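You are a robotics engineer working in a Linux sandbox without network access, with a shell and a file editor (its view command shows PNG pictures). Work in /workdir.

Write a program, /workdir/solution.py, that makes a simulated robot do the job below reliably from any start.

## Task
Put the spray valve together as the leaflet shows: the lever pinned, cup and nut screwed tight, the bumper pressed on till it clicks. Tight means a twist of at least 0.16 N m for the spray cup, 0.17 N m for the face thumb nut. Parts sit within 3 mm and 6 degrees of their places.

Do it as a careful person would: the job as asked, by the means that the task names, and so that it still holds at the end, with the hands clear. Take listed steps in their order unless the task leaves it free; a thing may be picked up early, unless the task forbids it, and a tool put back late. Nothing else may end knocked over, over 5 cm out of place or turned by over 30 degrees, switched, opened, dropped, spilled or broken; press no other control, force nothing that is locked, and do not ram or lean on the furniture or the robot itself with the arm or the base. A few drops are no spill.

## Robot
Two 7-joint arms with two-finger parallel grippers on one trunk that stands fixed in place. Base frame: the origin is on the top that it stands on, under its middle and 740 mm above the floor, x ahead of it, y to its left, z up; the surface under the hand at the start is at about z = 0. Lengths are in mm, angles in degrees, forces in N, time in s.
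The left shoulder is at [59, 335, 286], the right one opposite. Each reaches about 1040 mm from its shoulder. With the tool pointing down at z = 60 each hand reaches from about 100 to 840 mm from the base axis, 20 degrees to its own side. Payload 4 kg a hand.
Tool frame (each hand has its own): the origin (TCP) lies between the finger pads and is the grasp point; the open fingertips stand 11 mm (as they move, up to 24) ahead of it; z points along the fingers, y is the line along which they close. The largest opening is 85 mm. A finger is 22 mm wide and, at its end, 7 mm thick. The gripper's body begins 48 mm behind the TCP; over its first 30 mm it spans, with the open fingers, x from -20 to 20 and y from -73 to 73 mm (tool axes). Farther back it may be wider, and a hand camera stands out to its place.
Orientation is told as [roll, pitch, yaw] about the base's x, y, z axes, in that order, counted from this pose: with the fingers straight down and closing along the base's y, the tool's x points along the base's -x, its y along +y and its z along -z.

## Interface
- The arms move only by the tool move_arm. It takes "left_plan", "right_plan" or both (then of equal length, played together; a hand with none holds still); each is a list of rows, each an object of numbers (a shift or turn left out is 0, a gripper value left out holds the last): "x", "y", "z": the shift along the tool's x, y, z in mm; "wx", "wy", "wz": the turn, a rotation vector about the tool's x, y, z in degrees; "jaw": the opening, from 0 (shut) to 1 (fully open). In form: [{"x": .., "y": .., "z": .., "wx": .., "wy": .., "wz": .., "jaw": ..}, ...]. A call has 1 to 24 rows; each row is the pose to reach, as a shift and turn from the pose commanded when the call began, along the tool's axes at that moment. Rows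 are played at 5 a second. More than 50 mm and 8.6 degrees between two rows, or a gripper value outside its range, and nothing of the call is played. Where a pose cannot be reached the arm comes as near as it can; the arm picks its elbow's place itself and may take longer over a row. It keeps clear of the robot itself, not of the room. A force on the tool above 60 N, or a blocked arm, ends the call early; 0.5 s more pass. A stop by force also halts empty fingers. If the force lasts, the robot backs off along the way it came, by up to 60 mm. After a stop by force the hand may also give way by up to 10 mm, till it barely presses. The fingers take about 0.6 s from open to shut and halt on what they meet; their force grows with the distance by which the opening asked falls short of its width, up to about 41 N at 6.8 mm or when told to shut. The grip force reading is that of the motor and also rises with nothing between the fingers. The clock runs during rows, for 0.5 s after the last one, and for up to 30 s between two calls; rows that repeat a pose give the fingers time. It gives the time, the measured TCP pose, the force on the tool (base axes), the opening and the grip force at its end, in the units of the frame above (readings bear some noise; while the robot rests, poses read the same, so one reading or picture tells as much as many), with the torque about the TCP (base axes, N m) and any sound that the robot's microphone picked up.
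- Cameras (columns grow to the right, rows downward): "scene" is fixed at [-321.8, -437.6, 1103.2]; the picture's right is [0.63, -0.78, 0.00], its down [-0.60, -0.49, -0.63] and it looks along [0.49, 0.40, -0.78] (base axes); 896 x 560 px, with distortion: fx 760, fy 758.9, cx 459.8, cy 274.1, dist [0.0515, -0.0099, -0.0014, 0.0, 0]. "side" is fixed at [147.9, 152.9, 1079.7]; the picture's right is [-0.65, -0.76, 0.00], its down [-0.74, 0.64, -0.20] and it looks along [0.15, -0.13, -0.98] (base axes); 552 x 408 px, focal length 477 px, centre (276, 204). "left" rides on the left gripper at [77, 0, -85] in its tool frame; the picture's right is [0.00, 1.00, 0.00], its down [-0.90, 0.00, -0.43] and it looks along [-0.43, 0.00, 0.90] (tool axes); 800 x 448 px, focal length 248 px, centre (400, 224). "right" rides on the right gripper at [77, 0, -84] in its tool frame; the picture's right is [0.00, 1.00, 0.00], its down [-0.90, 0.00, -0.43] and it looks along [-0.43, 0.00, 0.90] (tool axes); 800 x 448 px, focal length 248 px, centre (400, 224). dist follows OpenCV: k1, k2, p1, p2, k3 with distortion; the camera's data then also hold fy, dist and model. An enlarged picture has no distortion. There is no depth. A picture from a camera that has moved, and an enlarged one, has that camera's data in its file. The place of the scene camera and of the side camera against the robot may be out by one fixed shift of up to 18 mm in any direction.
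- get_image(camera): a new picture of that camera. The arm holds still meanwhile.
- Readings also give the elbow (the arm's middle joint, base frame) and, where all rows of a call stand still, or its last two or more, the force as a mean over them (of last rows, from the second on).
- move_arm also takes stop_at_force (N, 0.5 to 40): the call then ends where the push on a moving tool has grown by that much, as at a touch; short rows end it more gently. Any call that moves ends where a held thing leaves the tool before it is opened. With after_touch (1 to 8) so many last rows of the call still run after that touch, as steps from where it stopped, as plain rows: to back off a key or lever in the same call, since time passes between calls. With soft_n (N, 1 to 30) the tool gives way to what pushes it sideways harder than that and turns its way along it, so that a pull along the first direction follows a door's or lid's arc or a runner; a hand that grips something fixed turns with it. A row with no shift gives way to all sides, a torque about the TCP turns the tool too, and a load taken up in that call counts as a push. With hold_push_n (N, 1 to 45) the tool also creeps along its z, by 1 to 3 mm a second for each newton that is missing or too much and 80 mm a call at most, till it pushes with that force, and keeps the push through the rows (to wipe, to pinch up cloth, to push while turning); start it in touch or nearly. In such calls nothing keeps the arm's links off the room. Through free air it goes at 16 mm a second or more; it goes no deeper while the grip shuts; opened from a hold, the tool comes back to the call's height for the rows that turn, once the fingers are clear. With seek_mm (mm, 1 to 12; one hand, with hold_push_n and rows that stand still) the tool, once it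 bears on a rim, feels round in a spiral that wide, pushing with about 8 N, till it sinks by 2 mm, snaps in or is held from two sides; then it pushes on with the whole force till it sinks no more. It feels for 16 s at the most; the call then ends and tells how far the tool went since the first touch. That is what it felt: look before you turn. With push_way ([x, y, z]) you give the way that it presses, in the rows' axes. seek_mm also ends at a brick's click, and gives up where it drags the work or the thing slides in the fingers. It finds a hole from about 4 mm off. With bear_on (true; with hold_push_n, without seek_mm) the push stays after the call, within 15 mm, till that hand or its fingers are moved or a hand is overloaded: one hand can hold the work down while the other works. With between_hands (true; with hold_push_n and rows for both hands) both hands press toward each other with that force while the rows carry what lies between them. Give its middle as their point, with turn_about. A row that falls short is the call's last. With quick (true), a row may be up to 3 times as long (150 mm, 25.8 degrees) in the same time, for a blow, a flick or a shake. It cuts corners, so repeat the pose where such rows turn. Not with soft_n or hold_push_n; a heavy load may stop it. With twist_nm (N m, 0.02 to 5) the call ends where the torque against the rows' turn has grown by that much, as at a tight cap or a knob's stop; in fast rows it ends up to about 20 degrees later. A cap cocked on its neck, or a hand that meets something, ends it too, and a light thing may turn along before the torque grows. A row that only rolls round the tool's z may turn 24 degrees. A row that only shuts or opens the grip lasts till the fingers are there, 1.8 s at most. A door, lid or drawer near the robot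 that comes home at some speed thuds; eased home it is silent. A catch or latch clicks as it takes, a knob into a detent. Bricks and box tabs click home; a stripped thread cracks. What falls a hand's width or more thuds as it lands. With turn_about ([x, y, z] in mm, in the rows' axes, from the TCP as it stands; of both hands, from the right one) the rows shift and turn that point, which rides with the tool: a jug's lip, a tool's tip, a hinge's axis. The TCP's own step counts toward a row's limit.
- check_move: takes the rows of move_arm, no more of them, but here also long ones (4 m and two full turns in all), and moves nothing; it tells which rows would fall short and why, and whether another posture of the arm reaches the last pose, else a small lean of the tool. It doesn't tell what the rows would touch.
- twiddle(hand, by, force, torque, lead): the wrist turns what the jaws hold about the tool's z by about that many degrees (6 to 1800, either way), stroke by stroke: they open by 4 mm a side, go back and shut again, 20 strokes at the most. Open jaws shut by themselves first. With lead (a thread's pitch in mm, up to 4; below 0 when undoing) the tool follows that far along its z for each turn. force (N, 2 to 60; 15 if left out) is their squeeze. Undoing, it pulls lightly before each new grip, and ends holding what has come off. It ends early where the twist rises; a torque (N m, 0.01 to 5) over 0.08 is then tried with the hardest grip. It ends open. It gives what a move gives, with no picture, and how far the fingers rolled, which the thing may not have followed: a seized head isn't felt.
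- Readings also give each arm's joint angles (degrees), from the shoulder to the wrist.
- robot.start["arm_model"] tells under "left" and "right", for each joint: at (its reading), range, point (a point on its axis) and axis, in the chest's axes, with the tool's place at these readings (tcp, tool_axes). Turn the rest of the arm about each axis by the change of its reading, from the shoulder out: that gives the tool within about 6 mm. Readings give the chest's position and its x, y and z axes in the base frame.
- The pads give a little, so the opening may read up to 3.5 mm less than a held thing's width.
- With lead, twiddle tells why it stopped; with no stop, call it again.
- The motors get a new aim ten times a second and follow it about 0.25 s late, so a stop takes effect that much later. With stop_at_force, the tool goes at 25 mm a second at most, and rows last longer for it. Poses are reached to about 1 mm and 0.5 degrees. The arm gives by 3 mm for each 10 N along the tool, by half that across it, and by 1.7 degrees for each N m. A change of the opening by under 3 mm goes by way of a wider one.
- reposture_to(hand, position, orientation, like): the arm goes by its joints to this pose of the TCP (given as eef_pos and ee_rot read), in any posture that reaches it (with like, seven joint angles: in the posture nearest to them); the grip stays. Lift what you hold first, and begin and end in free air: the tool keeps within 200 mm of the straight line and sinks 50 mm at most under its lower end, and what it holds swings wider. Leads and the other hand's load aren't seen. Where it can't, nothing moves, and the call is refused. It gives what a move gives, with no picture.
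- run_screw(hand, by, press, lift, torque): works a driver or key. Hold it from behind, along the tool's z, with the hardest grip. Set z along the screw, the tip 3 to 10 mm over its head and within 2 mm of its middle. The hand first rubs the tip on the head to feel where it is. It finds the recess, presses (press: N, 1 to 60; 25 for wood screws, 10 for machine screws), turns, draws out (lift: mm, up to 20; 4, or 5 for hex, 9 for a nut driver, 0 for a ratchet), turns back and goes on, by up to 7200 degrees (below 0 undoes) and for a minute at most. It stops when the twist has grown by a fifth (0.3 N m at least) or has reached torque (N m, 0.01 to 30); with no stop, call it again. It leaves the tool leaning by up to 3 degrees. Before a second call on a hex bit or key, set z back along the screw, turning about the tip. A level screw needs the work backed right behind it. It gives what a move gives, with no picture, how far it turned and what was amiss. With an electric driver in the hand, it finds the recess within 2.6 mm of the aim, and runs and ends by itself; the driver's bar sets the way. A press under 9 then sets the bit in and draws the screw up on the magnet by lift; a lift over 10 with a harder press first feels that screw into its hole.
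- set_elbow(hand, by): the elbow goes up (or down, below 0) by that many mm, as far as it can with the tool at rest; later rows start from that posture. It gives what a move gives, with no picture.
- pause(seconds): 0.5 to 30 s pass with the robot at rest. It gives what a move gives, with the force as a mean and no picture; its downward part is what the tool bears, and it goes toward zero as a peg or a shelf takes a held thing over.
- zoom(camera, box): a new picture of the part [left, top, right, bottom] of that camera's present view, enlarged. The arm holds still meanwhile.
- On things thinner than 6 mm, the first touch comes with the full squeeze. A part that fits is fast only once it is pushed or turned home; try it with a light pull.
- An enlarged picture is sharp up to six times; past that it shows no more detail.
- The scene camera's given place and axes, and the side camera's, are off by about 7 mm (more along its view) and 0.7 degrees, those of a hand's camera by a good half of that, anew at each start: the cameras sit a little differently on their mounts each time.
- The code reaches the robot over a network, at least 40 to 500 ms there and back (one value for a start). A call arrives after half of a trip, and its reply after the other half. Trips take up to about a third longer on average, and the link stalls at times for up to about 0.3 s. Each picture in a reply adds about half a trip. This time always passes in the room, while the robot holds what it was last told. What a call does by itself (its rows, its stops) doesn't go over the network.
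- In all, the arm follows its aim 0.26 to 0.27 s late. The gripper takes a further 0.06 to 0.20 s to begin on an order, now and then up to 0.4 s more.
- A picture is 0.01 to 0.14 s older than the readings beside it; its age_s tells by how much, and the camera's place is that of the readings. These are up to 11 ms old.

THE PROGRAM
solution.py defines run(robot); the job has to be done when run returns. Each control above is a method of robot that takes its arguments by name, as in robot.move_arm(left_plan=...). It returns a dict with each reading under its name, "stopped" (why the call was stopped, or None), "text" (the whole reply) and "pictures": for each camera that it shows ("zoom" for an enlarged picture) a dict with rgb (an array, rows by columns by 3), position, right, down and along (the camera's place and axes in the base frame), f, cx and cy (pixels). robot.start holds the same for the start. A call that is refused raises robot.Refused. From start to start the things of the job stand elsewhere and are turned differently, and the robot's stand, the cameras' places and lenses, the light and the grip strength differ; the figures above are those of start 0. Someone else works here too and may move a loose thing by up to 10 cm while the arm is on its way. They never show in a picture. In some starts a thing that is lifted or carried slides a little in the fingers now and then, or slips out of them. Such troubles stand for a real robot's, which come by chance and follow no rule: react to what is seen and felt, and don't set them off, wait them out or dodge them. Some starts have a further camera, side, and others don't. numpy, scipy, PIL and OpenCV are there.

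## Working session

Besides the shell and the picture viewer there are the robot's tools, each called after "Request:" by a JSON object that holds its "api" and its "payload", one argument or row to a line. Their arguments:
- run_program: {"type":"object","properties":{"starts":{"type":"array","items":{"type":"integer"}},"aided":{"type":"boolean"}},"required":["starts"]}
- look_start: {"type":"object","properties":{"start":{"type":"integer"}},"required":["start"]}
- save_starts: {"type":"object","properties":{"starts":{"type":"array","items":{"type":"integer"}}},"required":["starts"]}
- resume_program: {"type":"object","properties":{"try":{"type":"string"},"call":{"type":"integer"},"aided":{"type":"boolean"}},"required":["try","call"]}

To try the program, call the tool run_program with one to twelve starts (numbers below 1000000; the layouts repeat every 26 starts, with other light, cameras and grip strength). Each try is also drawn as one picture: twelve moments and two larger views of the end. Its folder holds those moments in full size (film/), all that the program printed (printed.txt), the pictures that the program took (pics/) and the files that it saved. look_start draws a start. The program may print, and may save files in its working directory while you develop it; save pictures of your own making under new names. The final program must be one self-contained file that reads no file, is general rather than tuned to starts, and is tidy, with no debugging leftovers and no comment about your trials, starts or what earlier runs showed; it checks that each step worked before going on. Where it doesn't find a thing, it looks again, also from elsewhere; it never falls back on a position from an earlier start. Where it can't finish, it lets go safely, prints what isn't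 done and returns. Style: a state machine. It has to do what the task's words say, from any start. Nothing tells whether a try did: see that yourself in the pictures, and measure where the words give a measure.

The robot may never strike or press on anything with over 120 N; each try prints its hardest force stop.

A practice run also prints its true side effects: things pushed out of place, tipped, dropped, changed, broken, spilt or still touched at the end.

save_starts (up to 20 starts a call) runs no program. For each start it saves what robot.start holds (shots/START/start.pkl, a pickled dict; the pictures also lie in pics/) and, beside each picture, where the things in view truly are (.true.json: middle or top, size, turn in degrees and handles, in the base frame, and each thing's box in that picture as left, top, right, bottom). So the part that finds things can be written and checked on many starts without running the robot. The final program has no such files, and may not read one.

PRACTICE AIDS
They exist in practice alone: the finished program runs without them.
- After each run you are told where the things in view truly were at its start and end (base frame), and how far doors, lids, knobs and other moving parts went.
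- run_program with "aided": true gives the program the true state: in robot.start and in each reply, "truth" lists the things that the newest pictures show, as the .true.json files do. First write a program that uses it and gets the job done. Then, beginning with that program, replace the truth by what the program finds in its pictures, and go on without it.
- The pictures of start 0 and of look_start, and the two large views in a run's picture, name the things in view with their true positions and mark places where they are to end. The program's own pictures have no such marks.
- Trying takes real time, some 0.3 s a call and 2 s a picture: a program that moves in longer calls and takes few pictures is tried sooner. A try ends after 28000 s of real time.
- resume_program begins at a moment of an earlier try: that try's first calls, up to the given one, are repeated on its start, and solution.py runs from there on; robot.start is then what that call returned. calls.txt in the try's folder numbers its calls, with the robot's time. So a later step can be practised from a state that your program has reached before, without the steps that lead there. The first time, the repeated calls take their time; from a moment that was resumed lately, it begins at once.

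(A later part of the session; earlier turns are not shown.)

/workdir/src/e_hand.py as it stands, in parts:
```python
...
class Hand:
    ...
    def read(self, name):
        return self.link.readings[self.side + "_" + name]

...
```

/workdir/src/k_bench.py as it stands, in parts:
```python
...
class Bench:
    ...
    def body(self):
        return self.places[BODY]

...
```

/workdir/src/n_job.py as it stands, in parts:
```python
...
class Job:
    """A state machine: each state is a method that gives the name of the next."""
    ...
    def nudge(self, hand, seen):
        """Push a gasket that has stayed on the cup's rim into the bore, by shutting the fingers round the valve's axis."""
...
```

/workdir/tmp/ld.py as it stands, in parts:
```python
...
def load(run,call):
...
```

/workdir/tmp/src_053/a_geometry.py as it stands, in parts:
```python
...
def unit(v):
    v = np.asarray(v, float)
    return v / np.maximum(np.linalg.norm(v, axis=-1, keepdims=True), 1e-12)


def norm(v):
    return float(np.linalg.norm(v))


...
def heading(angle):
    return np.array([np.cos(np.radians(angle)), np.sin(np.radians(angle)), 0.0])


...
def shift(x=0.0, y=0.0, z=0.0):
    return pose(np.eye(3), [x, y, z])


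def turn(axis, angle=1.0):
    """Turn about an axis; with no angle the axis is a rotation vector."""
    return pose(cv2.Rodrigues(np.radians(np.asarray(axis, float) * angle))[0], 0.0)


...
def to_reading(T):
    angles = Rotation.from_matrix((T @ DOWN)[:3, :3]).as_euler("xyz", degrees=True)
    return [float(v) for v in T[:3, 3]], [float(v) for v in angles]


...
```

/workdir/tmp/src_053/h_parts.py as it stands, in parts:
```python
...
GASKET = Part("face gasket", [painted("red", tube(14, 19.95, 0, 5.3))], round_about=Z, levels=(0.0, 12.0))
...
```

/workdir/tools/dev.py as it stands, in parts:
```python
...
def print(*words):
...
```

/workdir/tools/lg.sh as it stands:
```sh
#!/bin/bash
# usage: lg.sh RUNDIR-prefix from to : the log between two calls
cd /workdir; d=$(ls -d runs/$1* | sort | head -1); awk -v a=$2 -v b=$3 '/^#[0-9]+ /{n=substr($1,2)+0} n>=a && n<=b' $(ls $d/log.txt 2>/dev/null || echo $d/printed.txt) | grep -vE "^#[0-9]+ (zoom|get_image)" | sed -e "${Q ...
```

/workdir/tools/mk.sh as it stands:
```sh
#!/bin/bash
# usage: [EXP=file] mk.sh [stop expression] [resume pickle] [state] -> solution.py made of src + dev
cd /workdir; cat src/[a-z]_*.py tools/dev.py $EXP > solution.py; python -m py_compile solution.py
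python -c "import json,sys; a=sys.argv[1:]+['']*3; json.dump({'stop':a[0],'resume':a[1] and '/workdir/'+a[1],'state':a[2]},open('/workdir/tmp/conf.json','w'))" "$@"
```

```bash
cd /workdir; cat > tmp/exp.py <<'E'

_plain_measure = Job.measure
_done = []
def _measure(self, hand):
    _plain_measure(self, hand)
    if hand.part is GASKET and not _done:
        _done.append(1)
        rng = np.random.default_rng(int(abs(self.link.robot.start["left_eef_pos"][0]) * 10))
        if rng.random() < 0.6:
            d = rng.choice([2.2, 3.0, 4.5, 8.0]) * heading(rng.uniform(0, 360))
            print("INJECT", d)
            hand.held = shift(*d) @ hand.held
Job.measure = _measure
E
EXP=tmp/exp.py tools/mk.sh; python tools/lint.py; cat tmp/conf.json; cd tmp; cat > t1.py <<'E'
exec(open('ld.py').read())
# dry run of the nudge with a hand that just follows
job=load('053_start8',513); h=job.worker
def call(name,**a):
    print(name,{k:(v if not k.endswith('plan') else (len(v),{q:round(x,2) for q,x in v[-1].items()})) for k,v in a.items()})
    if name=='reposture_to':
        job.link.readings.update({h.side+'_eef_pos':a['position'],h.side+'_ee_rot':a['orientation'],h.side+'_joint angles':a['like']})
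    else:
        r=a[h.side+'_plan'][-1]; v=np.array([r['wx'],r['wy'],r['wz']])
        T=h.aim@shift(r['x'],r['y'],r['z'])@turn(unit(v),norm(v)); p,o=to_reading(T)
        job.link.readings.update({h.side+'_eef_pos':p,h.side+'_ee_rot':o})
        if 'jaw' in r: job.link.readings[h.side+'_gripper_width']=85*r['jaw']
        print('    ->',np.round(p,1),np.round(o))
    return {'stopped':None,'text':''}
job.link.call=call
job.nudge(h,job.bench.body@shift(9,-1,195.5))
print(job.bench.body[:3,3])
E
python t1.py
```

```text
undefined set()
unused defs []
unused names [] unused attrs set() unused imports set()
unknown attrs set()
unused local edges {'eye'}
unused local edges {'eye'}
long lines []
{"stop": "", "resume": "", "state": ""}reposture_to {'hand': 'right', 'position': [359.0688091615121, 34.3396543568597, 298.4557535581882], 'orientation': [0.0, 0.0, -95.98220461260928], 'like': [69.74480042317691, 25.17576559298371, 30.178830321925375, 78.94393051592732, -12.574115574372428, 79.20121155425835, 44.422956597189625]}
reposture_to {'hand': 'right', 'position': [359.0688091615121, 34.3396543568597, 248.45575355818818], 'orientation': [0.0, 0.0, -95.98220461260928], 'like': [69.59028946761867, 27.174458024696747, 29.41276356819094, 85.4385564436783, -13.723150560665744, 70.98445426479901, 45.61219948043012]}
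move_arm {'right_plan': (1, {'x': 0.0, 'y': 0.0, 'z': 0.0, 'wx': 0.0, 'wy': 0.0, 'wz': 0.0, 'jaw': 0.84})}
    -> [359.1  34.3 248.5] [  0.   0. -96.]
move_arm {'right_plan': (6, {'x': 0.0, 'y': 0.0, 'z': 35.03, 'wx': 0.0, 'wy': 0.0, 'wz': 0.0}), 'stop_at_force': 3.0}
    -> [359.1  34.3 213.4] [  0.   0. -96.]
move_arm {'right_plan': (1, {'x': 0.0, 'y': 0.0, 'z': -1.19, 'wx': 0.0, 'wy': 0.0, 'wz': 0.0, 'jaw': 0.79})}
    -> [359.1  34.3 214.6] [  0.   0. -96.]
move_arm {'right_plan': (1, {'x': 0.0, 'y': 0.0, 'z': -1.08, 'wx': 0.0, 'wy': 0.0, 'wz': 0.0, 'jaw': 0.75})}
    -> [359.1  34.3 215.7] [  0.   0. -96.]
move_arm {'right_plan': (1, {'x': 0.0, 'y': 0.0, 'z': -0.98, 'wx': 0.0, 'wy': 0.0, 'wz': 0.0, 'jaw': 0.7})}
    -> [359.1  34.3 216.7] [  0.   0. -96.]
move_arm {'right_plan': (1, {'x': 0.0, 'y': 0.0, 'z': -0.89, 'wx': 0.0, 'wy': 0.0, 'wz': 0.0, 'jaw': 0.65})}
    -> [359.1  34.3 217.6] [  0.   0. -96.]
move_arm {'right_plan': (1, {'x': 0.0, 'y': 0.0, 'z': -0.8, 'wx': 0.0, 'wy': 0.0, 'wz': 0.0, 'jaw': 0.61})}
    -> [359.1  34.3 218.4] [  0.   0. -96.]
move_arm {'right_plan': (1, {'x': 0.0, 'y': 0.0, 'z': -0.71, 'wx': 0.0, 'wy': 0.0, 'wz': 0.0, 'jaw': 0.56})}
    -> [359.1  34.3 219.1] [  0.   0. -96.]
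move_arm {'right_plan': (1, {'x': 0.0, 'y': 0.0, 'z': -0.63, 'wx': 0.0, 'wy': 0.0, 'wz': 0.0, 'jaw': 0.51})}
    -> [359.1  34.3 219.7] [  0.   0. -96.]
move_arm {'right_plan': (1, {'x': 0.0, 'y': 0.0, 'z': -0.55, 'wx': 0.0, 'wy': 0.0, 'wz': 0.0, 'jaw': 0.46})}
    -> [359.1  34.3 220.3] [  0.   0. -96.]
move_arm {'right_plan': (1, {'x': 0.0, 'y': 0.0, 'z': 0.0, 'wx': 0.0, 'wy': 0.0, 'wz': 0.0, 'jaw': 0.84})}
    -> [359.1  34.3 220.3] [  0.   0. -96.]
move_arm {'right_plan': (2, {'x': 0.0, 'y': 0.0, 'z': -28.2, 'wx': 0.0, 'wy': 0.0, 'wz': 0.0}), 'stop_at_force': 8.0}
    -> [359.1  34.3 248.5] [  0.   0. -96.]
[359.8  34.6   0.1]
```

```bash
cd /workdir; ls runs | tail -4; ps aux | grep -c "[s]olution"; EXP=tmp/exp.py tools/mk.sh; tail -12 solution.py; cat tmp/conf.json; grep -n "def nudge\|def sight_on_top\|self.trail\|400.0 \* (margins" solution.py
```

```text
053_start8
054_start8
055_start1
056_start28
0
_plain_measure = Job.measure
_done = []
def _measure(self, hand):
    _plain_measure(self, hand)
    if hand.part is GASKET and not _done:
        _done.append(1)
        rng = np.random.default_rng(int(abs(self.link.robot.start["left_eef_pos"][0]) * 10))
        if rng.random() < 0.6:
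            d = rng.choice([2.2, 3.0, 4.5, 8.0]) * heading(rng.uniform(0, 360))
            print("INJECT", d)
            hand.held = shift(*d) @ hand.held
Job.measure = _measure
{"stop": "", "resume": "", "state": ""}192:        return choices[np.argmin(efforts + 7.0 * np.maximum(20.0 - margins, 0.0) + 400.0 * (margins < 3.0) + 0.6 * np.abs(swivels - 15))]
456:        self.way_out, self.trail = [], collections.deque(maxlen=4)
652:        stops += [(self.linkage.forward(self.linkage.rest)[0], self.linkage.rest), *self.trail]
707:                self.trail.append((self.pose, self.joints))
1006:def nudged(T, frame, amounts):
2532:    def sight_on_top(self, part, views):
2560:    def nudge(self, hand, seen):
```

```bash
cd /workdir; EXP=tmp/exp.py tools/mk.sh "_time.time() - _T0[0] > 4500"; cat tmp/conf.json
```

```text
{"stop": "_time.time() - _T0[0] > 4500", "resume": "", "state": ""}
```

Request:
{"api": "run_program", "payload": {
  "starts": [13,14,15,16,17,18,19,20],
  "aided": true
}}

```text
start 13: the program ran to its end; ended at 1242 s after 480 calls; force stops 0; side effects: none; picture: runs/057_start13/film.png
truly, at the start (base frame, mm): spray valve body middle [351.0, -26.0, 90.0], turned -18.0 degrees; hold-open ring middle [383.0, 374.0, 15.0], turned -90.0 degrees; valve cartridge middle [263.0, 256.0, 19.0], turned 0.0 degrees; squeeze lever middle [359.0, -231.0, 20.0], turned -91.0 degrees; pivot pin middle [269.0, 364.0, 18.0], turned -90.0 degrees; mesh strainer middle [542.0, 52.0, 7.0], turned -91.0 degrees; flow restrictor middle [229.0, 57.0, 5.0], turned -54.0 degrees; face gasket middle [380.0, -341.0, 15.0], turned -91.0 degrees; spray face middle [485.0, -187.0, 10.0], turned -149.0 degrees; spray cup middle [275.0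, -303.0, 27.0], turned -73.0 degrees; face thumb nut middle [429.0, -393.0, 12.0], turned 108.0 degrees; rubber bumper middle [435.0, 221.0, 15.0], turned -8.0 degrees; spray valve leaflet middle [675.0, 10.0, 133.0], turned -90.0 degrees; grey parts tray middle [391.0, -287.0, 7.0], turned -91.0 degrees
truly, at the end (base frame, mm): spray valve body middle [359.0, 40.0, 90.0], turned 0.0 degrees; hold-open ring middle [358.0, 40.0, 22.0], turned -125.0 degrees; valve cartridge middle [381.0, 40.0, 130.0], turned 175.0 degrees; squeeze lever middle [405.0, 40.0, 104.0], turned 0.0 degrees; pivot pin middle [397.0, 33.0, 158.0], turned 0.0 degrees; mesh strainer middle [359.0, 40.0, 163.0], turned 158.0 degrees; flow restrictor middle [358.0, 41.0, 175.0], turned 0.0 degrees; face gasket middle [359.0, 40.0, 190.0], turned -13.0 degrees; spray face middle [359.0, 40.0, 198.0], turned -29.0 degrees; spray cup middle [359.0, 40.0, 191.0], turned -167.0 degrees; face thumb nut middle [359.0, 40.0, 212.0], turned -146.0 degrees; rubber bumper middle [359.0, 40.0, 195.0], turned 12.0 degrees; grey parts tray middle [353.0, 314.0, 9.0], turned -90.0 degrees; red tape gun middle [298.0, 710.0, 29.0], turned 0.0 degrees; grey parts tray middle [391.0, -287.0, 7.0], turned -91.0 degrees
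truly, parts that move: brown carton right wall turns from 90 (shut) to 0 (open) degrees: 2 at the start, 2 to 2 on the way, 2 at the end
The spray valve is put together.

start 14: the program ran to its end; ended at 1850 s after 676 calls; force stops 0; side effects: none; picture: runs/057_start14/film.png
truly, at the start (base frame, mm): spray valve body middle [190.0, 94.0, 90.0], turned -50.0 degrees; hold-open ring middle [320.0, 415.0, 15.0], turned -90.0 degrees; valve cartridge middle [199.0, 298.0, 19.0], turned 0.0 degrees; squeeze lever middle [257.0, -179.0, 20.0], turned -90.0 degrees; pivot pin middle [206.0, 405.0, 18.0], turned -90.0 degrees; mesh strainer middle [326.0, 26.0, 7.0], turned 32.0 degrees; flow restrictor middle [181.0, 542.0, 5.0], turned 170.0 degrees; face gasket middle [280.0, -290.0, 15.0], turned -90.0 degrees; spray face middle [199.0, -63.0, 6.0], turned 65.0 degrees; spray cup middle [76.0, -88.0, 23.0], turned 30.0 degrees; face thumb nut middle [175.0, -298.0, 12.0], turned -24.0 degrees; rubber bumper middle [386.0, 170.0, 11.0], turned 61.0 degrees; spray valve leaflet middle [575.0, 60.0, 133.0], turned -90.0 degrees; grey parts tray middle [290.0, 355.0, 9.0], turned -90.0 degrees; grey parts tray middle [290.0, -235.0, 7.0], turned -90.0 degrees
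truly, at the end (base frame, mm): spray valve body middle [240.0, 137.0, 90.0], turned 0.0 degrees; hold-open ring middle [240.0, 138.0, 22.0], turned 121.0 degrees; valve cartridge middle [263.0, 137.0, 130.0], turned 130.0 degrees; squeeze lever middle [287.0, 137.0, 104.0], turned 0.0 degrees; pivot pin middle [278.0, 130.0, 158.0], turned 0.0 degrees; mesh strainer middle [241.0, 137.0, 163.0], turned 8.0 degrees; flow restrictor middle [240.0, 137.0, 175.0], turned 73.0 degrees; face gasket middle [240.0, 137.0, 190.0], turned -114.0 degrees; spray face middle [240.0, 137.0, 198.0], turned 90.0 degrees; spray cup middle [240.0, 137.0, 191.0], turned -50.0 degrees; face thumb nut middle [240.0, 137.0, 212.0], turned -8.0 degrees; rubber bumper middle [240.0, 137.0, 195.0], turned 70.0 degrees; grey parts tray middle [290.0, 355.0, 9.0], turned -90.0 degrees
truly, parts that move: brown carton right wall turns from 90 (shut) to 0 (open) degrees: 2 at the start, 2 to 2 on the way, 2 at the end; brown carton right top flap turns from 90 (shut) to 0 (open) degrees: -0 at the start, -0 to -0 on the way, -0 at the end; brown carton right bottom flap turns from 90 (shut) to 0 (open) degrees: -0 at the start, -0 to -0 on the way, -0 at the end
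The spray valve is put together.

start 15: the program ran to its end; ended at 1293 s after 520 calls; force stops 0; side effects: none; picture: runs/057_start15/film.png
truly, at the start (base frame, mm): spray valve body middle [212.0, 116.0, 90.0], turned -99.0 degrees; hold-open ring middle [401.0, 411.0, 15.0], turned -89.0 degrees; valve cartridge middle [282.0, 292.0, 19.0], turned 1.0 degrees; squeeze lever middle [358.0, -179.0, 20.0], turned -90.0 degrees; pivot pin middle [287.0, 400.0, 18.0], turned -89.0 degrees; mesh strainer middle [277.0, 533.0, 7.0], turned 75.0 degrees; flow restrictor middle [421.0, 183.0, 5.0], turned 143.0 degrees; face gasket middle [380.0, -290.0, 15.0], turned -90.0 degrees; spray face middle [512.0, 9.0, 6.0], turned -43.0 degrees; spray cup middle [488.0, -308.0, 27.0], turned 52.0 degrees; face thumb nut middle [327.0, -288.0, 12.0], turned 48.0 degrees; rubber bumper middle [414.0, 309.0, 15.0], turned 16.0 degrees; spray valve leaflet middle [675.0, 60.0, 133.0], turned -90.0 degrees; grey parts tray middle [390.0, -235.0, 7.0], turned -90.0 degrees; grey parts tray middle [372.0, 351.0, 9.0], turned -89.0 degrees
truly, at the end (base frame, mm): spray valve body middle [321.0, 77.0, 90.0], turned -1.0 degrees; hold-open ring middle [321.0, 77.0, 22.0], turned -54.0 degrees; valve cartridge middle [343.0, 77.0, 130.0], turned 179.0 degrees; squeeze lever middle [367.0, 77.0, 104.0], turned -1.0 degrees; pivot pin middle [359.0, 70.0, 158.0], turned -1.0 degrees; mesh strainer middle [320.0, 77.0, 163.0], turned -62.0 degrees; flow restrictor middle [320.0, 77.0, 175.0], turned 137.0 degrees; face gasket middle [320.0, 77.0, 190.0], turned -6.0 degrees; spray face middle [320.0, 78.0, 198.0], turned -28.0 degrees; spray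 cup middle [321.0, 77.0, 191.0], turned -107.0 degrees; face thumb nut middle [321.0, 77.0, 212.0], turned -123.0 degrees; rubber bumper middle [321.0, 77.0, 195.0], turned -24.0 degrees; grey parts tray middle [372.0, 351.0, 9.0], turned -89.0 degrees; red tape gun middle [298.0, 760.0, 29.0], turned 0.0 degrees
truly, parts that move: brown carton right wall turns from 90 (shut) to 0 (open) degrees: 2 at the start, 2 to 2 on the way, 2 at the end; brown carton right bottom flap turns from 90 (shut) to 0 (open) degrees: -0 at the start, -0 to -0 on the way, -0 at the end
The spray valve is put together.

start 16: the program ran to its end; ended at 1261 s after 461 calls; force stops 0; side effects: none; picture: runs/057_start16/film.png
truly, at the start (base frame, mm): spray valve body middle [263.0, 72.0, 90.0], turned 79.0 degrees; hold-open ring middle [410.0, 494.0, 15.0], turned -95.0 degrees; valve cartridge middle [279.0, 388.0, 19.0], turned -5.0 degrees; squeeze lever middle [358.0, -129.0, 20.0], turned -90.0 degrees; pivot pin middle [296.0, 495.0, 18.0], turned -95.0 degrees; mesh strainer middle [505.0, 441.0, 11.0], turned -172.0 degrees; flow restrictor middle [504.0, 492.0, 9.0], turned 144.0 degrees; face gasket middle [380.0, -240.0, 15.0], turned -90.0 degrees; spray face middle [483.0, 12.0, 6.0], turned -134.0 degrees; spray cup middle [193.0, -119.0, 23.0], turned 68.0 degrees; face thumb nut middle [493.0, 85.0, 8.0], turned 146.0 degrees; rubber bumper middle [598.0, 437.0, 11.0], turned 12.0 degrees; grey parts tray middle [390.0, -185.0, 7.0], turned -90.0 degrees; grey parts tray middle [375.0, 437.0, 9.0], turned -95.0 degrees; spray valve leaflet middle [675.0, 110.0, 133.0], turned -90.0 degrees
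truly, at the end (base frame, mm): spray valve body middle [340.0, 60.0, 90.0], turned 2.0 degrees; hold-open ring middle [340.0, 60.0, 22.0], turned -118.0 degrees; valve cartridge middle [362.0, 61.0, 130.0], turned 179.0 degrees; squeeze lever middle [386.0, 62.0, 104.0], turned 2.0 degrees; pivot pin middle [378.0, 55.0, 158.0], turned 2.0 degrees; mesh strainer middle [339.0, 60.0, 163.0], turned 84.0 degrees; flow restrictor middle [340.0, 60.0, 175.0], turned 84.0 degrees; face gasket middle [340.0, 60.0, 190.0], turned -160.0 degrees; spray face middle [339.0, 60.0, 198.0], turned -172.0 degrees; spray cup middle [340.0, 60.0, 191.0], turned -65.0 degrees; face thumb nut middle [340.0, 60.0, 212.0], turned -6.0 degrees; rubber bumper middle [340.0, 60.0, 195.0], turned -146.0 degrees; grey parts tray middle [375.0, 437.0, 9.0], turned -95.0 degrees
truly, parts that move: brown carton right wall turns from 90 (shut) to 0 (open) degrees: 2 at the start, 2 to 2 on the way, 2 at the end; brown carton back top flap turns from 90 (shut) to 0 (open) degrees: 0 at the start, 0 to 0 on the way, 0 at the end
The spray valve is put together.

start 17: the program ran to its end; ended at 1319 s after 476 calls; force stops 0; side effects: none; picture: runs/057_start17/film.png
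truly, at the start (base frame, mm): spray valve body middle [290.0, 183.0, 90.0], turned -162.0 degrees; hold-open ring middle [329.0, 614.0, 15.0], turned -86.0 degrees; valve cartridge middle [217.0, 488.0, 19.0], turned 4.0 degrees; squeeze lever middle [307.0, -29.0, 20.0], turned -90.0 degrees; pivot pin middle [216.0, 596.0, 18.0], turned -86.0 degrees; mesh strainer middle [365.0, 324.0, 7.0], turned 71.0 degrees; flow restrictor middle [490.0, 214.0, 5.0], turned -114.0 degrees; face gasket middle [330.0, -140.0, 15.0], turned -90.0 degrees; spray face middle [422.0, -115.0, 10.0], turned -151.0 degrees; spray cup middle [212.0, -171.0, 27.0], turned -177.0 degrees; face thumb nut middle [337.0, -82.0, 12.0], turned -175.0 degrees; rubber bumper middle [434.0, 314.0, 11.0], turned 158.0 degrees; spray valve leaflet middle [625.0, 210.0, 133.0], turned -90.0 degrees; grey parts tray middle [340.0, -85.0, 7.0], turned -90.0 degrees; grey parts tray middle [303.0, 552.0, 9.0], turned -86.0 degrees
truly, at the end (base frame, mm): spray valve body middle [272.0, 133.0, 90.0], turned -9.0 degrees; hold-open ring middle [273.0, 133.0, 22.0], turned -130.0 degrees; valve cartridge middle [294.0, 130.0, 130.0], turned 176.0 degrees; squeeze lever middle [318.0, 126.0, 104.0], turned -9.0 degrees; pivot pin middle [309.0, 120.0, 158.0], turned -9.0 degrees; mesh strainer middle [272.0, 133.0, 163.0], turned -32.0 degrees; face gasket middle [273.0, 133.0, 190.0], turned -84.0 degrees; spray face middle [272.0, 133.0, 198.0], turned -164.0 degrees; spray cup middle [272.0, 133.0, 191.0], turned 1.0 degrees; face thumb nut middle [272.0, 133.0, 212.0], turned 107.0 degrees; rubber bumper middle [272.0, 133.0, 195.0], turned -150.0 degrees; grey parts tray middle [303.0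, 552.0, 9.0], turned -86.0 degrees
truly, parts that move: brown carton right top flap turns from 90 (shut) to 0 (open) degrees: -0 at the start, -0 to -0 on the way, -0 at the end; brown carton right wall turns from 90 (shut) to 0 (open) degrees: 2 at the start, 2 to 2 on the way, 2 at the end
The spray valve is put together.

start 18: the program ran to its end; ended at 1387 s after 564 calls; force stops 0; side effects: none; picture: runs/057_start18/film.png
truly, at the start (base frame, mm): spray valve body middle [317.0, 113.0, 90.0], turned 73.0 degrees; hold-open ring middle [415.0, 430.0, 15.0], turned -95.0 degrees; valve cartridge middle [284.0, 324.0, 19.0], turned -5.0 degrees; squeeze lever middle [358.0, -179.0, 20.0], turned -90.0 degrees; pivot pin middle [301.0, 430.0, 18.0], turned -95.0 degrees; mesh strainer middle [496.0, 478.0, 11.0], turned -79.0 degrees; flow restrictor middle [601.0, 304.0, 5.0], turned 70.0 degrees; face gasket middle [380.0, -290.0, 15.0], turned -90.0 degrees; spray face middle [471.0, -35.0, 6.0], turned -80.0 degrees; spray cup middle [245.0, -331.0, 27.0], turned -158.0 degrees; face thumb nut middle [330.0, -271.0, 12.0], turned 66.0 degrees; rubber bumper middle [514.0, 83.0, 11.0], turned 41.0 degrees; grey parts tray middle [390.0, -235.0, 7.0], turned -90.0 degrees; spray valve leaflet middle [675.0, 60.0, 133.0], turned -90.0 degrees; grey parts tray middle [380.0, 373.0, 9.0], turned -95.0 degrees
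truly, at the end (base frame, mm): spray valve body middle [337.0, 80.0, 90.0], turned 0.0 degrees; hold-open ring middle [337.0, 79.0, 22.0], turned -119.0 degrees; valve cartridge middle [360.0, 80.0, 130.0], turned -166.0 degrees; squeeze lever middle [384.0, 80.0, 104.0], turned 0.0 degrees; pivot pin middle [376.0, 73.0, 158.0], turned 0.0 degrees; mesh strainer middle [337.0, 80.0, 163.0], turned -180.0 degrees; face gasket middle [338.0, 80.0, 190.0], turned -123.0 degrees; spray face middle [337.0, 79.0, 198.0], turned 138.0 degrees; spray cup middle [337.0, 80.0, 191.0], turned -40.0 degrees; face thumb nut middle [337.0, 80.0, 212.0], turned -52.0 degrees; rubber bumper middle [337.0, 80.0, 195.0], turned -29.0 degrees; grey parts tray middle [380.0, 373.0, 9.0], turned -95.0 degrees; red tape gun middle [298.0, 760.0, 29.0], turned 0.0 degrees
truly, parts that move: brown carton right wall turns from 90 (shut) to 0 (open) degrees: 2 at the start, 2 to 2 on the way, 2 at the end
The spray valve is put together.

start 19: the program ran to its end; ended at 1373 s after 597 calls; force stops 0; side effects: none; picture: runs/057_start19/film.png
truly, at the start (base frame, mm): spray valve body middle [226.0, 195.0, 90.0], turned 136.0 degrees; hold-open ring middle [350.0, 499.0, 15.0], turned -89.0 degrees; valve cartridge middle [231.0, 380.0, 19.0], turned 1.0 degrees; squeeze lever middle [308.0, -79.0, 20.0], turned -90.0 degrees; pivot pin middle [236.0, 488.0, 18.0], turned -89.0 degrees; mesh strainer middle [378.0, 606.0, 7.0], turned -30.0 degrees; flow restrictor middle [272.0, 451.0, 9.0], turned -43.0 degrees; face gasket middle [330.0, -190.0, 15.0], turned -90.0 degrees; spray face middle [424.0, -137.0, 10.0], turned -143.0 degrees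; spray cup middle [430.0, -38.0, 27.0], turned -9.0 degrees; face thumb nut middle [85.0, -68.0, 8.0], turned 141.0 degrees; rubber bumper middle [449.0, 383.0, 15.0], turned 77.0 degrees; grey parts tray middle [340.0, -135.0, 7.0], turned -90.0 degrees; spray valve leaflet middle [625.0, 160.0, 133.0], turned -90.0 degrees; grey parts tray middle [321.0, 439.0, 9.0], turned -89.0 degrees; red tape gun middle [249.0, 860.0, 29.0], turned 0.0 degrees
truly, at the end (base frame, mm): spray valve body middle [339.0, 99.0, 90.0], turned 1.0 degrees; hold-open ring middle [339.0, 99.0, 22.0], turned -124.0 degrees; valve cartridge middle [361.0, 99.0, 130.0], turned -101.0 degrees; squeeze lever middle [341.0, -135.0, 15.0], turned -178.0 degrees; pivot pin middle [236.0, 488.0, 18.0], turned -89.0 degrees; mesh strainer middle [378.0, 606.0, 7.0], turned -30.0 degrees; flow restrictor middle [272.0, 451.0, 9.0], turned -43.0 degrees; face gasket middle [330.0, -190.0, 15.0], turned -90.0 degrees; spray face middle [424.0, -137.0, 10.0], turned -143.0 degrees; spray cup middle [430.0, -38.0, 27.0], turned -9.0 degrees; face thumb nut middle [85.0, -68.0, 8.0], turned 141.0 degrees; rubber bumper middle [449.0, 383.0, 15.0], turned 77.0 degrees; grey parts tray middle [321.0, 439.0, 9.0], turned -89.0 degrees
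Not done: hold-open ring, pivot pin, squeeze lever, mesh str

start 20: the program ran to its end; ended at 960 s after 329 calls; force stops 0; side effects: none; picture: runs/057_start20/film.png
truly, at the start (base frame, mm): spray valve body middle [391.0, 54.0, 90.0], turned -79.0 degrees; hold-open ring middle [370.0, 415.0, 15.0], turned -90.0 degrees; valve cartridge middle [249.0, 298.0, 19.0], turned 0.0 degrees; squeeze lever middle [308.0, -179.0, 20.0], turned -90.0 degrees; pivot pin middle [256.0, 405.0, 18.0], turned -90.0 degrees; mesh strainer middle [183.0, 472.0, 11.0], turned 12.0 degrees; flow restrictor middle [316.0, 260.0, 9.0], turned -180.0 degrees; face gasket middle [330.0, -290.0, 15.0], turned -90.0 degrees; spray face middle [263.0, -308.0, 10.0], turned 135.0 degrees; spray cup middle [195.0, -228.0, 27.0], turned 68.0 degrees; face thumb nut middle [202.0, -313.0, 12.0], turned -56.0 degrees; rubber bumper middle [233.0, 193.0, 11.0], turned -44.0 degrees; spray valve leaflet middle [626.0, 86.0, 133.0], turned -90.0 degrees; grey parts tray middle [340.0, -235.0, 7.0], turned -90.0 degrees; grey parts tray middle [340.0, 355.0, 9.0], turned -90.0 degrees
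truly, at the end (base frame, mm): spray valve body middle [361.0, 41.0, 90.0], turned -1.0 degrees; hold-open ring middle [361.0, 42.0, 22.0], turned -56.0 degrees; valve cartridge middle [383.0, 40.0, 130.0], turned 98.0 degrees; squeeze lever middle [407.0, 40.0, 104.0], turned -1.0 degrees; pivot pin middle [399.0, 33.0, 158.0], turned -1.0 degrees; mesh strainer middle [183.0, 472.0, 11.0], turned 12.0 degrees; flow restrictor middle [316.0, 260.0, 9.0], turned -180.0 degrees; face gasket middle [330.0, -290.0, 15.0], turned -90.0 degrees; spray face middle [263.0, -308.0, 10.0], turned 135.0 degrees; spray cup middle [195.0, -228.0, 27.0], turned 68.0 degrees; face thumb nut middle [202.0, -313.0, 12.0], turned -56.0 degrees; rubber bumper middle [233.0, 193.0, 11.0], turned -44.0 degrees; grey parts tray middle [340.0, 355.0, 9.0], turned -90.0 degrees
truly, parts that move: brown carton right bottom flap turns from 90 (shut) to 0 (open) degrees: -0 at the start, -0 to -0 on the way, -0 at the end; brown carton right wall turns from 90 (shut) to 0 (open) degrees: 2 at the start, 2 to 2 on the way, 2 at the end
Not done: hold-open ring, mesh strainer, flow restrictor, sp
```

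```bash
cd /workdir; for r in runs/057_*; do echo "== $r  $(grep '^STATE' $r/log.txt | tail -1 | grep -o 'real=[0-9]*')"; awk '/^#[0-9]+ /{n=$1} /^In |^INJECT|^NOTE gask/{print n,$0}' $r/log.txt | cut -c1-130; done
```

```text
== runs/057_start13  real=2358
#306 INJECT [-1.83  1.22  0.  ]
#317 NOTE gask 3.1 4.9
#329 In check_seat: the face gasket does not sit in its place
#333 NOTE gask 0.5 4.5
#345 In check_seat: the face gasket does not sit in its place
#349 NOTE gask 0.6 4.1
#358 In check_seat: the face gasket does not sit in its place
#362 NOTE gask 0.9 -0.5
== runs/057_start14  real=3315
#127 In centre_ring: the ring lay 2.7 mm off
#399 In drop_in: the fingers did not get hold of the face gasket
#431 INJECT [-1.95  1.02  0.  ]
#443 NOTE gask 0.8 5.2
#456 In check_seat: the face gasket does not sit in its place
#460 NOTE gask 0.5 -1.3
#506 In start_thread: the left hand finds no way to its goal
#537 In start_thread: the left hand finds no way to its goal
== runs/057_start15  real=2374
#54 In stand_body: the valve body is not seen where it should be
#388 INJECT [-1.97 -0.97  0.  ]
#400 NOTE gask 0.8 -1.0
== runs/057_start16  real=2284
#342 NOTE gask 0.8 0.8
== runs/057_start17  real=2463
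#52 In stand_body: the valve body is not seen where it should be
#356 NOTE gask 0.7 -0.0
== runs/057_start18  real=2615
#248 In drop_in: the mesh strainer is not seen where it should be
#393 INJECT [2.14 0.5  0.  ]
#405 NOTE gask 3.4 6.6
#419 In check_seat: the face gasket does not sit in its place
#423 NOTE gask 0.9 6.7
#435 In check_seat: the face gasket does not sit in its place
#439 NOTE gask 0.8 -0.0
== runs/057_start19  real=2273
#130 In centre_ring: the ring lay 2.6 mm off
#200 In pin_lever: the squeeze lever has left the fingers
#235 In pin_lever: the fingers did not get hold of the squeeze lever
#267 In pin_lever: the fingers did not get hold of the squeeze lever
#302 In pin_lever: the fingers did not get hold of the squeeze lever
#338 In pin_lever: the fingers did not get hold of the squeeze lever
#449 In pin_lever: the fingers did not get hold of the squeeze lever
#482 In pin_lever: the fingers did not get hold of the squeeze lever
#594 In pin_lever: the fingers did not get hold of the squeeze lever
== runs/057_start20  real=1845
#201 In drop_in: no grip suits the mesh strainer as it lies
#219 In drop_in: no grip suits the mesh strainer as it lies
#237 In drop_in: no grip suits the mesh strainer as it lies
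#255 In drop_in: no grip suits the mesh strainer as it lies
#273 In drop_in: no grip suits the mesh strainer as it lies
#291 In drop_in: no grip suits the mesh strainer as it lies
#309 In drop_in: no grip suits the mesh strainer as it lies
#327 In drop_in: no grip suits the mesh strainer as it lies
```

```bash
cd /workdir; W=160 tools/lg.sh 057_start19 180 270 | grep -v "^#.* rp " | cut -c1-160 | head -90
```

```text
#180 mv r4  p=[433.9,99.4,143.5] r=[0,35,0] F=[0,-0.2,-0.5] w=0.3 t=402
  SEE body [181] sp=[4,4,0,0,0,3] sup=0.65 merit=0.49 moved=[-0.2,0.1,0]/[0,0,-0.1] err=[0.5,0.5,0] tilt=0 dyaw=-0.6
  SEE cartridge [182] sp=[7,1,1,0,0,1] sup=0.46 merit=0.43 moved=[-4.9,0,0.4]/[0,0,0] err=[0.6,0.7,1.0] tilt=90
#183 mv r1 sf8.0 p=[433.8,98.6,144.3] r=[0,35,0] F=[0.7,-0.9,0.1] w=0.3 t=405
#184 mv r4 sf8.0 p=[431.3,99.5,216.5] r=[0,35,0] F=[0.2,-0.2,0.2] w=0.3 t=409
    TEXT: right hand out of reach, approached as far as the arm can: row 4 (row 4: joint 6 at its end (1 is at the shoulder); short by 8.0 mm and 0 degrees)
STATE pin_lever pivot pin call=184 t=409 real=763 ring[0,0,22]/0 cart[22,0,130]/90
  PLAN squeeze lever right cost=72 cam=5 open=23 tcp=[270.1,-90.3,38.0]
#187 mv r1  p=[204.5,-96.1,118.8] r=[0,0,-175] F=[-0.7,1.0,0.6] w=22.8 t=420
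  SEE lever [188, 190] sp=[6,6,4,0,0,6] sup=0.69 merit=0.63 moved=[0.6,0.6,0.7]/[0,0,-0.1] err=[0.2,0.2,0.4] tilt=90
  SEE lever [188, 190] sp=[2,2,0,0,0,2] sup=0.68 merit=0.62 moved=[0,0,0]/[0,0,0] err=[0.2,0.2,-0.3] tilt=90
  PLAN squeeze lever right cost=50 cam=5 open=23 tcp=[270.6,-89.6,38.0]
#191 mv r8 sf4.0 p=[270.7,-90.4,46.4] r=[0,0,-175] F=[0.7,0.3,0.6] w=22.8 t=426
#192 mv r1  p=[269.2,-90.5,46.1] r=[0,0,-175] F=[0.3,-1.1,-0.1] w=22.8 t=427
#193 mv r1  p=[269.4,-90.5,46.1] r=[0,0,-175] F=[-0.6,0,-0.2] w=22.8 t=428
#194 mv r6 sf4.0 p=[269.3,-90.8,38.5] r=[0,0,-175] F=[-0.9,-0.4,-0.6] w=22.8 t=430
  SEE lever [195] sp=[2,2,0,0,0,0] sup=0.65 merit=0.37 moved=[0,-0.2,0]/[0,0,0] err=[0.1,0.1,-0.3] tilt=90
#196 mv r1  p=[270.2,-89.1,38.8] r=[0,0,-175] F=[1.0,0.6,0.1] w=22.8 t=432
#197 mv r1  p=[269.6,-90.3,38.6] r=[0,0,-175] F=[-0.4,-0.9,0.2] w=22.8 t=433
#198 mv r1  p=[269.5,-90.5,38.4] r=[0,0,-175] F=[0.6,-0.1,-0.3] w=9.9 t=434
#199 mv r3 sf8.0 p=[269.3,-90.5,84.3] r=[0,0,-175] F=[-1.2,0.8,-0.3] w=9.9 t=436
  PLAN pivot pin left cost=75 cam=1 open=29 tcp=[236.0,487.7,37.8]
In pin_lever: the squeeze lever has left the fingers
STATE recover pivot pin call=200 t=439 real=804 ring[0,0,22]/0 cart[22,0,130]/90
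#201 mv r2  p=[421.9,-259.8,239.4] r=[-1,2,-174] F=[-0.8,0,0.1] w=13.8 t=441
STATE survey pivot pin call=202 t=443 real=807 ring[0,0,22]/0 cart[22,0,130]/90
  FIND squeeze lever 0.33 [341,-150,12] truth ([341.0, -146.0, 15.0], 104)
STATE stand_body valve body call=220 t=458 real=882 ring[0,0,22]/0 cart[22,0,130]/90
STATE pin_lever pivot pin call=220 t=458 real=886 ring[0,0,22]/0 cart[22,0,130]/90
  PLAN squeeze lever left cost=87 cam=7 open=23 tcp=[302.2,-147.3,30.0]
#223 mv l1  p=[237.8,-155.3,110.6] r=[0,0,-173] F=[0.5,-0.4,0.4] w=22.8 t=507
  SEE lever [224, 226] sp=[6,6,4,0,0,6] sup=0.18 merit=0.14 moved=[-0.2,4.8,0.5]/[0,0,1.9] err=[-0.1,0.3,-2.8] tilt=104
  SEE lever [224, 226] sp=[6,6,4,10,10,6] sup=0.34 merit=0.07 moved=[0,5.0,-1.1]/[0.9,-1.1,5.5] err=[-0.1,5.4,-3.9] tilt=104
  SEE lever [224, 226] sp=[6,6,4,10,10,6] sup=0.27 merit=0.24 moved=[-0.5,0.3,0.1]/[-0.4,-0.8,6.8] err=[-0.5,-4.1,-3.2] tilt=104
  SEE lever [224, 226] sp=[2,2,0,0,0,2] sup=0.27 merit=0.24 moved=[0.1,0,0]/[0,0,0] err=[-0.4,-4.0,-2.8] tilt=104
  PLAN squeeze lever left cost=53 cam=0 open=23 tcp=[302.6,-142.2,30.9]
#228 mv l8 sf4.0 p=[302.6,-142.8,37.7] r=[0,-1,180] F=[0.2,0.4,0] w=22.8 t=518
#229 mv l5 sf4.0 p=[302.7,-142.6,31.6] r=[0,-1,180] F=[0.5,0.2,-0.2] w=22.8 t=519
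  SEE lever [230] sp=[2,2,0,0,0,0] sup=0.16 merit=0.12 moved=[-0.4,-0.4,0]/[0,0,0] err=[-0.8,-4.5,-2.8] tilt=104
#231 mv l1  p=[302.8,-142.6,31.7] r=[0,-1,180] F=[0.4,1.0,0.3] w=22.8 t=521
#232 mv l1  p=[302.6,-142.7,30.3] r=[0,-1,180] F=[-0.7,-0.4,0.1] w=22.8 t=522
#233 mv l1  p=[302.7,-142.7,30.4] r=[0,-1,180] F=[0.2,0,0.3] w=22.8 t=523
#234 mv l1  p=[303.4,-141.6,30.3] r=[0,-1,180] F=[-0.5,0.8,0.8] w=16.1 t=524
#235 mv l1  p=[303.3,-141.8,31.0] r=[0,-1,180] F=[-0.5,0.3,0.4] w=22.8 t=526
In pin_lever: the fingers did not get hold of the squeeze lever
STATE recover pivot pin call=235 t=526 real=941 ring[0,0,22]/0 cart[22,0,130]/90
#236 mv l3 sf8.0 p=[303.0,-143.0,76.5] r=[0,-1,180] F=[0,0.3,-0.1] w=22.8 t=528
STATE survey pivot pin call=237 t=533 real=949 ring[0,0,22]/0 cart[22,0,130]/90
  FIND squeeze lever 0.34 [342,-145,12] truth ([341.0, -142.0, 15.0], 104)
STATE stand_body valve body call=255 t=548 real=1042 ring[0,0,22]/0 cart[22,0,130]/90
STATE pin_lever pivot pin call=255 t=548 real=1045 ring[0,0,22]/0 cart[22,0,130]/90
  PLAN squeeze lever left cost=144 cam=8 open=23 tcp=[302.8,-143.1,30.0]
  SEE lever [258, 260] sp=[6,6,4,0,0,6] sup=0.28 merit=0.23 moved=[-1.1,-0.1,0.5]/[0,0,6.9] err=[-0.4,-3.6,-2.8] tilt=104
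  SEE lever [258, 260] sp=[6,6,4,10,10,6] sup=0.28 merit=0.24 moved=[0,0,-0.3]/[-0.5,-0.6,0] err=[-0.4,-3.6,-3.1] tilt=104
  SEE lever [258, 260] sp=[6,6,4,10,10,6] sup=0.28 merit=0.24 moved=[-1.1,-0.2,0.1]/[-0.5,-0.7,6.9] err=[-0.4,-3.6,-3.2] tilt=104
  SEE lever [258, 260] sp=[2,2,0,0,0,2] sup=0.28 merit=0.23 moved=[-0.1,0,0]/[0,0,0] err=[-0.4,-3.6,-3.3] tilt=104
  PLAN squeeze lever left cost=114 cam=1 open=23 tcp=[302.2,-138.6,30.0]
#262 mv l8 sf4.0 p=[302.2,-139.2,38.2] r=[0,0,-179] F=[0.1,0.4,-0.1] w=22.8 t=610
#263 mv l6 sf4.0 p=[303.0,-139.2,30.2] r=[0,0,-179] F=[-0.9,0.1,0] w=22.8 t=612
  SEE lever [264] sp=[2,2,0,0,0,0] sup=0.16 merit=0.14 moved=[-0.9,-0.4,0]/[0,0,0] err=[-1.3,-4.0,-3.3] tilt=104
#265 mv l1  p=[301.8,-138.5,30.1] r=[0,0,-179] F=[0.1,0,-1.7] w=22.8 t=613
#266 mv l1  p=[301.9,-138.3,29.9] r=[0,0,-179] F=[-0.5,-0.1,-0.3] w=16.3 t=614
#267 mv l1  p=[301.9,-138.2,29.8] r=[0,0,-179] F=[-0.7,0.7,0.9] w=22.7 t=615
In pin_lever: the fingers did not get hold of the squeeze lever
STATE recover pivot pin call=267 t=615 real=1091 ring[0,0,22]/0 cart[22,0,130]/90
#268 mv l3 sf8.0 p=[302.7,-137.4,77.9] r=[0,0,-179] F=[-0.2,-0.5,0.2] w=22.7 t=618
STATE survey pivot pin call=269 t=623 real=1098 ring[0,0,22]/0 cart[22,0,130]/90
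```

```bash
cd /workdir; W=160 tools/lg.sh 057_start13 312 362 | grep -v "sp=\[4,4,3,12" | cut -c1-150; W=160 tools/lg.sh 057_start20 199 203 | cut -c1-150
```

```text
#312 mv r2  p=[358.0,38.5,220.1] r=[-1,0,30] F=[0.5,-0.3,0.3] w=48.3 t=748
#313 mv r4 sf8.0 p=[358.6,38.3,283.0] r=[0,0,30] F=[0.1,0.2,-0.1] w=48.3 t=751
STATE check_seat face gasket call=313 t=751 real=1447 cup[0,0,191]/0 gask[-1,-1,196]/19
#314 rp r  p=[415.4,72.9,293.1] r=[0,0,30] F=[-0.4,0.7,-0.4] w=48.3 t=753
#316 rp r  p=[358.1,40.5,258.9] r=[0,0,30] F=[0,0.4,0.1] w=48.3 t=755
  SEE cup [315, 317] sp=[4,4,2,0,0,0] sup=0.61 merit=0.55 moved=[0.3,0.2,-0.4]/[0,0,0] err=[0.5,1.3,-0.5] tilt=0
  SEE gasket [315, 317] sp=[1,1,4,0,0,0] sup=0.36 merit=0.27 moved=[-0.6,-0.7,4.6]/[0,0,0] err=[1.0,1.5,-1.5] tilt=19
NOTE gask 3.1 4.9
#318 rp r  p=[357.7,40.7,300.7] r=[0,0,30] F=[-0.2,-0.2,0.2] w=48.3 t=778
#319 rp r  p=[358.3,40.6,248.3] r=[0,0,-35] F=[-0.7,-0.8,1.1] w=48.3 t=782
#320 mv r1  p=[358.3,40.6,248.4] r=[0,0,-36] F=[-0.3,0.2,0.5] w=59.4 t=783
#321 mv r6 sf3.0 p=[358.6,40.2,215.8] r=[0,0,-36] F=[-0.7,0.7,0.4] w=59.4 t=785
#322 mv r1  p=[359.4,40.6,216.1] r=[0,0,-36] F=[1.4,0.2,1.2] w=59.4 t=786
#323 mv r1  p=[358.8,40.0,216.9] r=[0,0,-36] F=[0.6,0.6,-0.5] w=55.0 t=788
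#324 mv r1  p=[358.6,40.1,217.9] r=[0,0,-36] F=[-0.6,0.2,-0.7] w=51.2 t=789
#325 mv r1  p=[358.7,40.4,218.9] r=[0,0,-36] F=[0.7,-0.4,0.8] w=47.2 t=790
#326 mv r1  p=[358.7,40.4,218.8] r=[0,0,-36] F=[0.3,0,-0.4] w=43.1 t=792
#327 mv r1  p=[358.7,40.4,219.6] r=[0,0,-36] F=[-0.2,0.5,-0.3] w=39.3 t=793
#328 mv r1  p=[358.7,40.4,219.5] r=[0,0,-36] F=[-0.8,0.5,-0.3] w=59.1 t=794
#329 mv r2 sf8.0 p=[359.5,41.0,247.4] r=[0,0,-36] F=[-0.3,1.0,-0.9] w=59.1 t=796
In check_seat: the face gasket does not sit in its place
STATE check_seat face gasket call=329 t=796 real=1518 cup[0,0,191]/0 gask[0,0,194]/13
#330 rp r  p=[412.2,1.8,293.3] r=[0,0,-36] F=[-0.9,-0.2,0.5] w=59.1 t=797
#332 rp r  p=[359.5,39.9,257.8] r=[0,0,-36] F=[-0.1,-0.5,-0.1] w=59.1 t=799
  SEE cup [331, 333] sp=[4,4,2,0,0,0] sup=0.65 merit=0.61 moved=[0,-0.3,-0.9]/[0,0,0] err=[0.5,0.9,-1.0] tilt=0
  SEE gasket [331, 333] sp=[1,1,4,0,0,0] sup=0.45 merit=0.41 moved=[-0.3,-0.4,4.4]/[0,0,0] err=[0.3,0.6,-0.3] tilt=13
NOTE gask 0.5 4.5
#334 rp r  p=[359.5,40.1,246.7] r=[0,0,-34] F=[-0.7,1.0,0.9] w=59.1 t=805
#335 mv r1  p=[359.4,40.1,246.5] r=[0,0,-34] F=[0,-0.4,1.1] w=55.1 t=807
#336 mv r5 sf3.0 p=[359.1,39.9,216.5] r=[0,0,-34] F=[-0.4,-0.9,-0.2] w=55.1 t=809
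#337 mv r1  p=[359.1,40.0,217.0] r=[0,0,-34] F=[-0.3,0,-0.5] w=55.1 t=809
#338 mv r1  p=[359.1,40.0,216.9] r=[0,0,-34] F=[-0.3,-0.1,-0.6] w=55.1 t=810
#339 mv r1  p=[359.9,39.1,216.8] r=[0,0,-34] F=[0,-0.1,0] w=55.1 t=811
#340 mv r1  p=[359.5,39.1,218.0] r=[0,0,-34] F=[0,0.1,0.9] w=51.1 t=813
#341 mv r1  p=[359.0,39.8,218.6] r=[0,0,-34] F=[-0.4,0.7,0.9] w=47.0 t=814
#342 mv r1  p=[359.0,39.8,218.6] r=[0,0,-34] F=[-0.3,0.9,0.1] w=43.1 t=815
#343 mv r1  p=[359.0,39.8,218.6] r=[0,0,-34] F=[0.9,-0.7,-0.3] w=39.1 t=817
#344 mv r1  p=[359.1,39.9,219.6] r=[0,0,-34] F=[-0.2,0.4,-0.2] w=56.1 t=818
#345 mv r2 sf8.0 p=[359.0,39.9,246.9] r=[0,0,-34] F=[0.3,-0.3,-0.1] w=56.1 t=820
In check_seat: the face gasket does not sit in its place
STATE check_seat face gasket call=345 t=820 real=1553 cup[0,0,191]/0 gask[0,0,194]/13
#346 rp r  p=[413.7,3.0,293.0] r=[0,0,-34] F=[0.2,-0.2,-1.0] w=56.1 t=821
#348 rp r  p=[359.2,40.5,257.4] r=[0,0,-34] F=[-0.2,0.7,-0.4] w=56.1 t=823
  SEE cup [347, 349] sp=[4,4,2,0,0,0] sup=0.65 merit=0.61 moved=[-0.2,0.1,-0.6]/[0,0,0] err=[0.3,1.0,-0.7] tilt=0
  SEE gasket [347, 349] sp=[1,1,4,0,0,0] sup=0.45 merit=0.40 moved=[-0.3,-0.5,3.7]/[0,0,0] err=[0,0.5,-0.7] tilt=13
NOTE gask 0.6 4.1
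#350 rp r  p=[358.6,40.9,247.1] r=[0,0,-33] F=[-0.5,-0.3,-0.1] w=56.1 t=828
#351 mv r6 sf3.0 p=[359.0,40.3,216.6] r=[0,0,-33] F=[-0.5,0.3,0.2] w=56.1 t=830
#352 mv r1  p=[359.0,40.3,217.1] r=[0,0,-33] F=[0.2,-0.6,-0.3] w=56.1 t=831
#353 mv r1  p=[359.6,40.8,217.6] r=[0,0,-33] F=[0.1,0.2,0.8] w=52.1 t=832
#354 mv r1  p=[359.2,40.6,218.9] r=[0,0,-33] F=[1.3,-0.6,0.4] w=47.2 t=834
#355 mv r1  p=[359.1,40.6,218.8] r=[0,0,-33] F=[0.5,1.1,0.3] w=43.1 t=835
#356 mv r1  p=[359.2,40.7,219.8] r=[0,0,-33] F=[-0.8,-0.1,-0.6] w=38.9 t=836
#357 mv r1  p=[359.2,40.7,219.7] r=[0,0,-33] F=[-0.1,0,0.5] w=56.1 t=838
#358 mv r2 sf8.0 p=[358.1,41.3,246.7] r=[0,0,-33] F=[0.1,0.2,0.7] w=56.1 t=839
In check_seat: the face gasket does not sit in its place
STATE check_seat face gasket call=358 t=839 real=1584 cup[0,0,191]/0 gask[-1,0,190]/0
#359 rp r  p=[413.5,4.5,293.3] r=[0,0,-33] F=[1.1,0.5,-0.8] w=56.1 t=841
#361 rp r  p=[358.6,39.9,258.0] r=[0,0,-33] F=[-1.0,-0.7,0.2] w=56.1 t=842
  SEE cup [360, 362] sp=[4,4,2,0,0,0] sup=0.55 merit=0.53 moved=[0.2,0,-1.1]/[0,0,0] err=[0.4,1.1,-1.3] tilt=0
  SEE gasket [360, 362] sp=[1,1,4,0,0,0] sup=0.62 merit=0.54 moved=[-0.7,-0.5,-0.4]/[0,0,0] err=[0.7,0.5,-1.2] tilt=0
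NOTE gask 0.9 -0.5
STATE drop_in spray face call=362 t=842 real=1596 cup[0,0,191]/0 gask[-1,0,190]/0
  PLAN spray face right cost=6 cam=90 open=56 tcp=[486.4,-185.9,32.5]
#200 rp l  p=[184.8,473.9,72.8] r=[0,-15,-150] F=[0.2,0.2,0.4] w=28.7 t=457
  SEE strainer [199, 201] sp=[6,6,4,0,0,0] sup=0.67 merit=0.50 moved=[0.6,0,0.2]/[0,0,0] err=[-0.5,0.3,-0.1] tilt=0
  SEE strainer [199, 201] sp=[2,2,0,0,0,0] sup=0.66 merit=0.49 moved=[-0.1,-0.1,0]/[0,0,0] err=[-0.5,0.2,-0.3] tilt=0
In drop_in: no grip suits the mesh strainer as it lies
STATE recover mesh strainer call=201 t=457 real=944 leve[46,0,104]/1 pin[38,-7,158]/90
#202 rp l  p=[360.1,489.6,375.6] r=[0,0,-180] F=[0.2,0,0.1] w=28.7 t=465
STATE survey mesh strainer call=202 t=465 real=953 leve[46,0,104]/1 pin[38,-7,158]/90
#203 rp l  p=[299.5,229.8,469.8] r=[0,0,0] F=[-0.5,0,0.4] w=28.7 t=472
```

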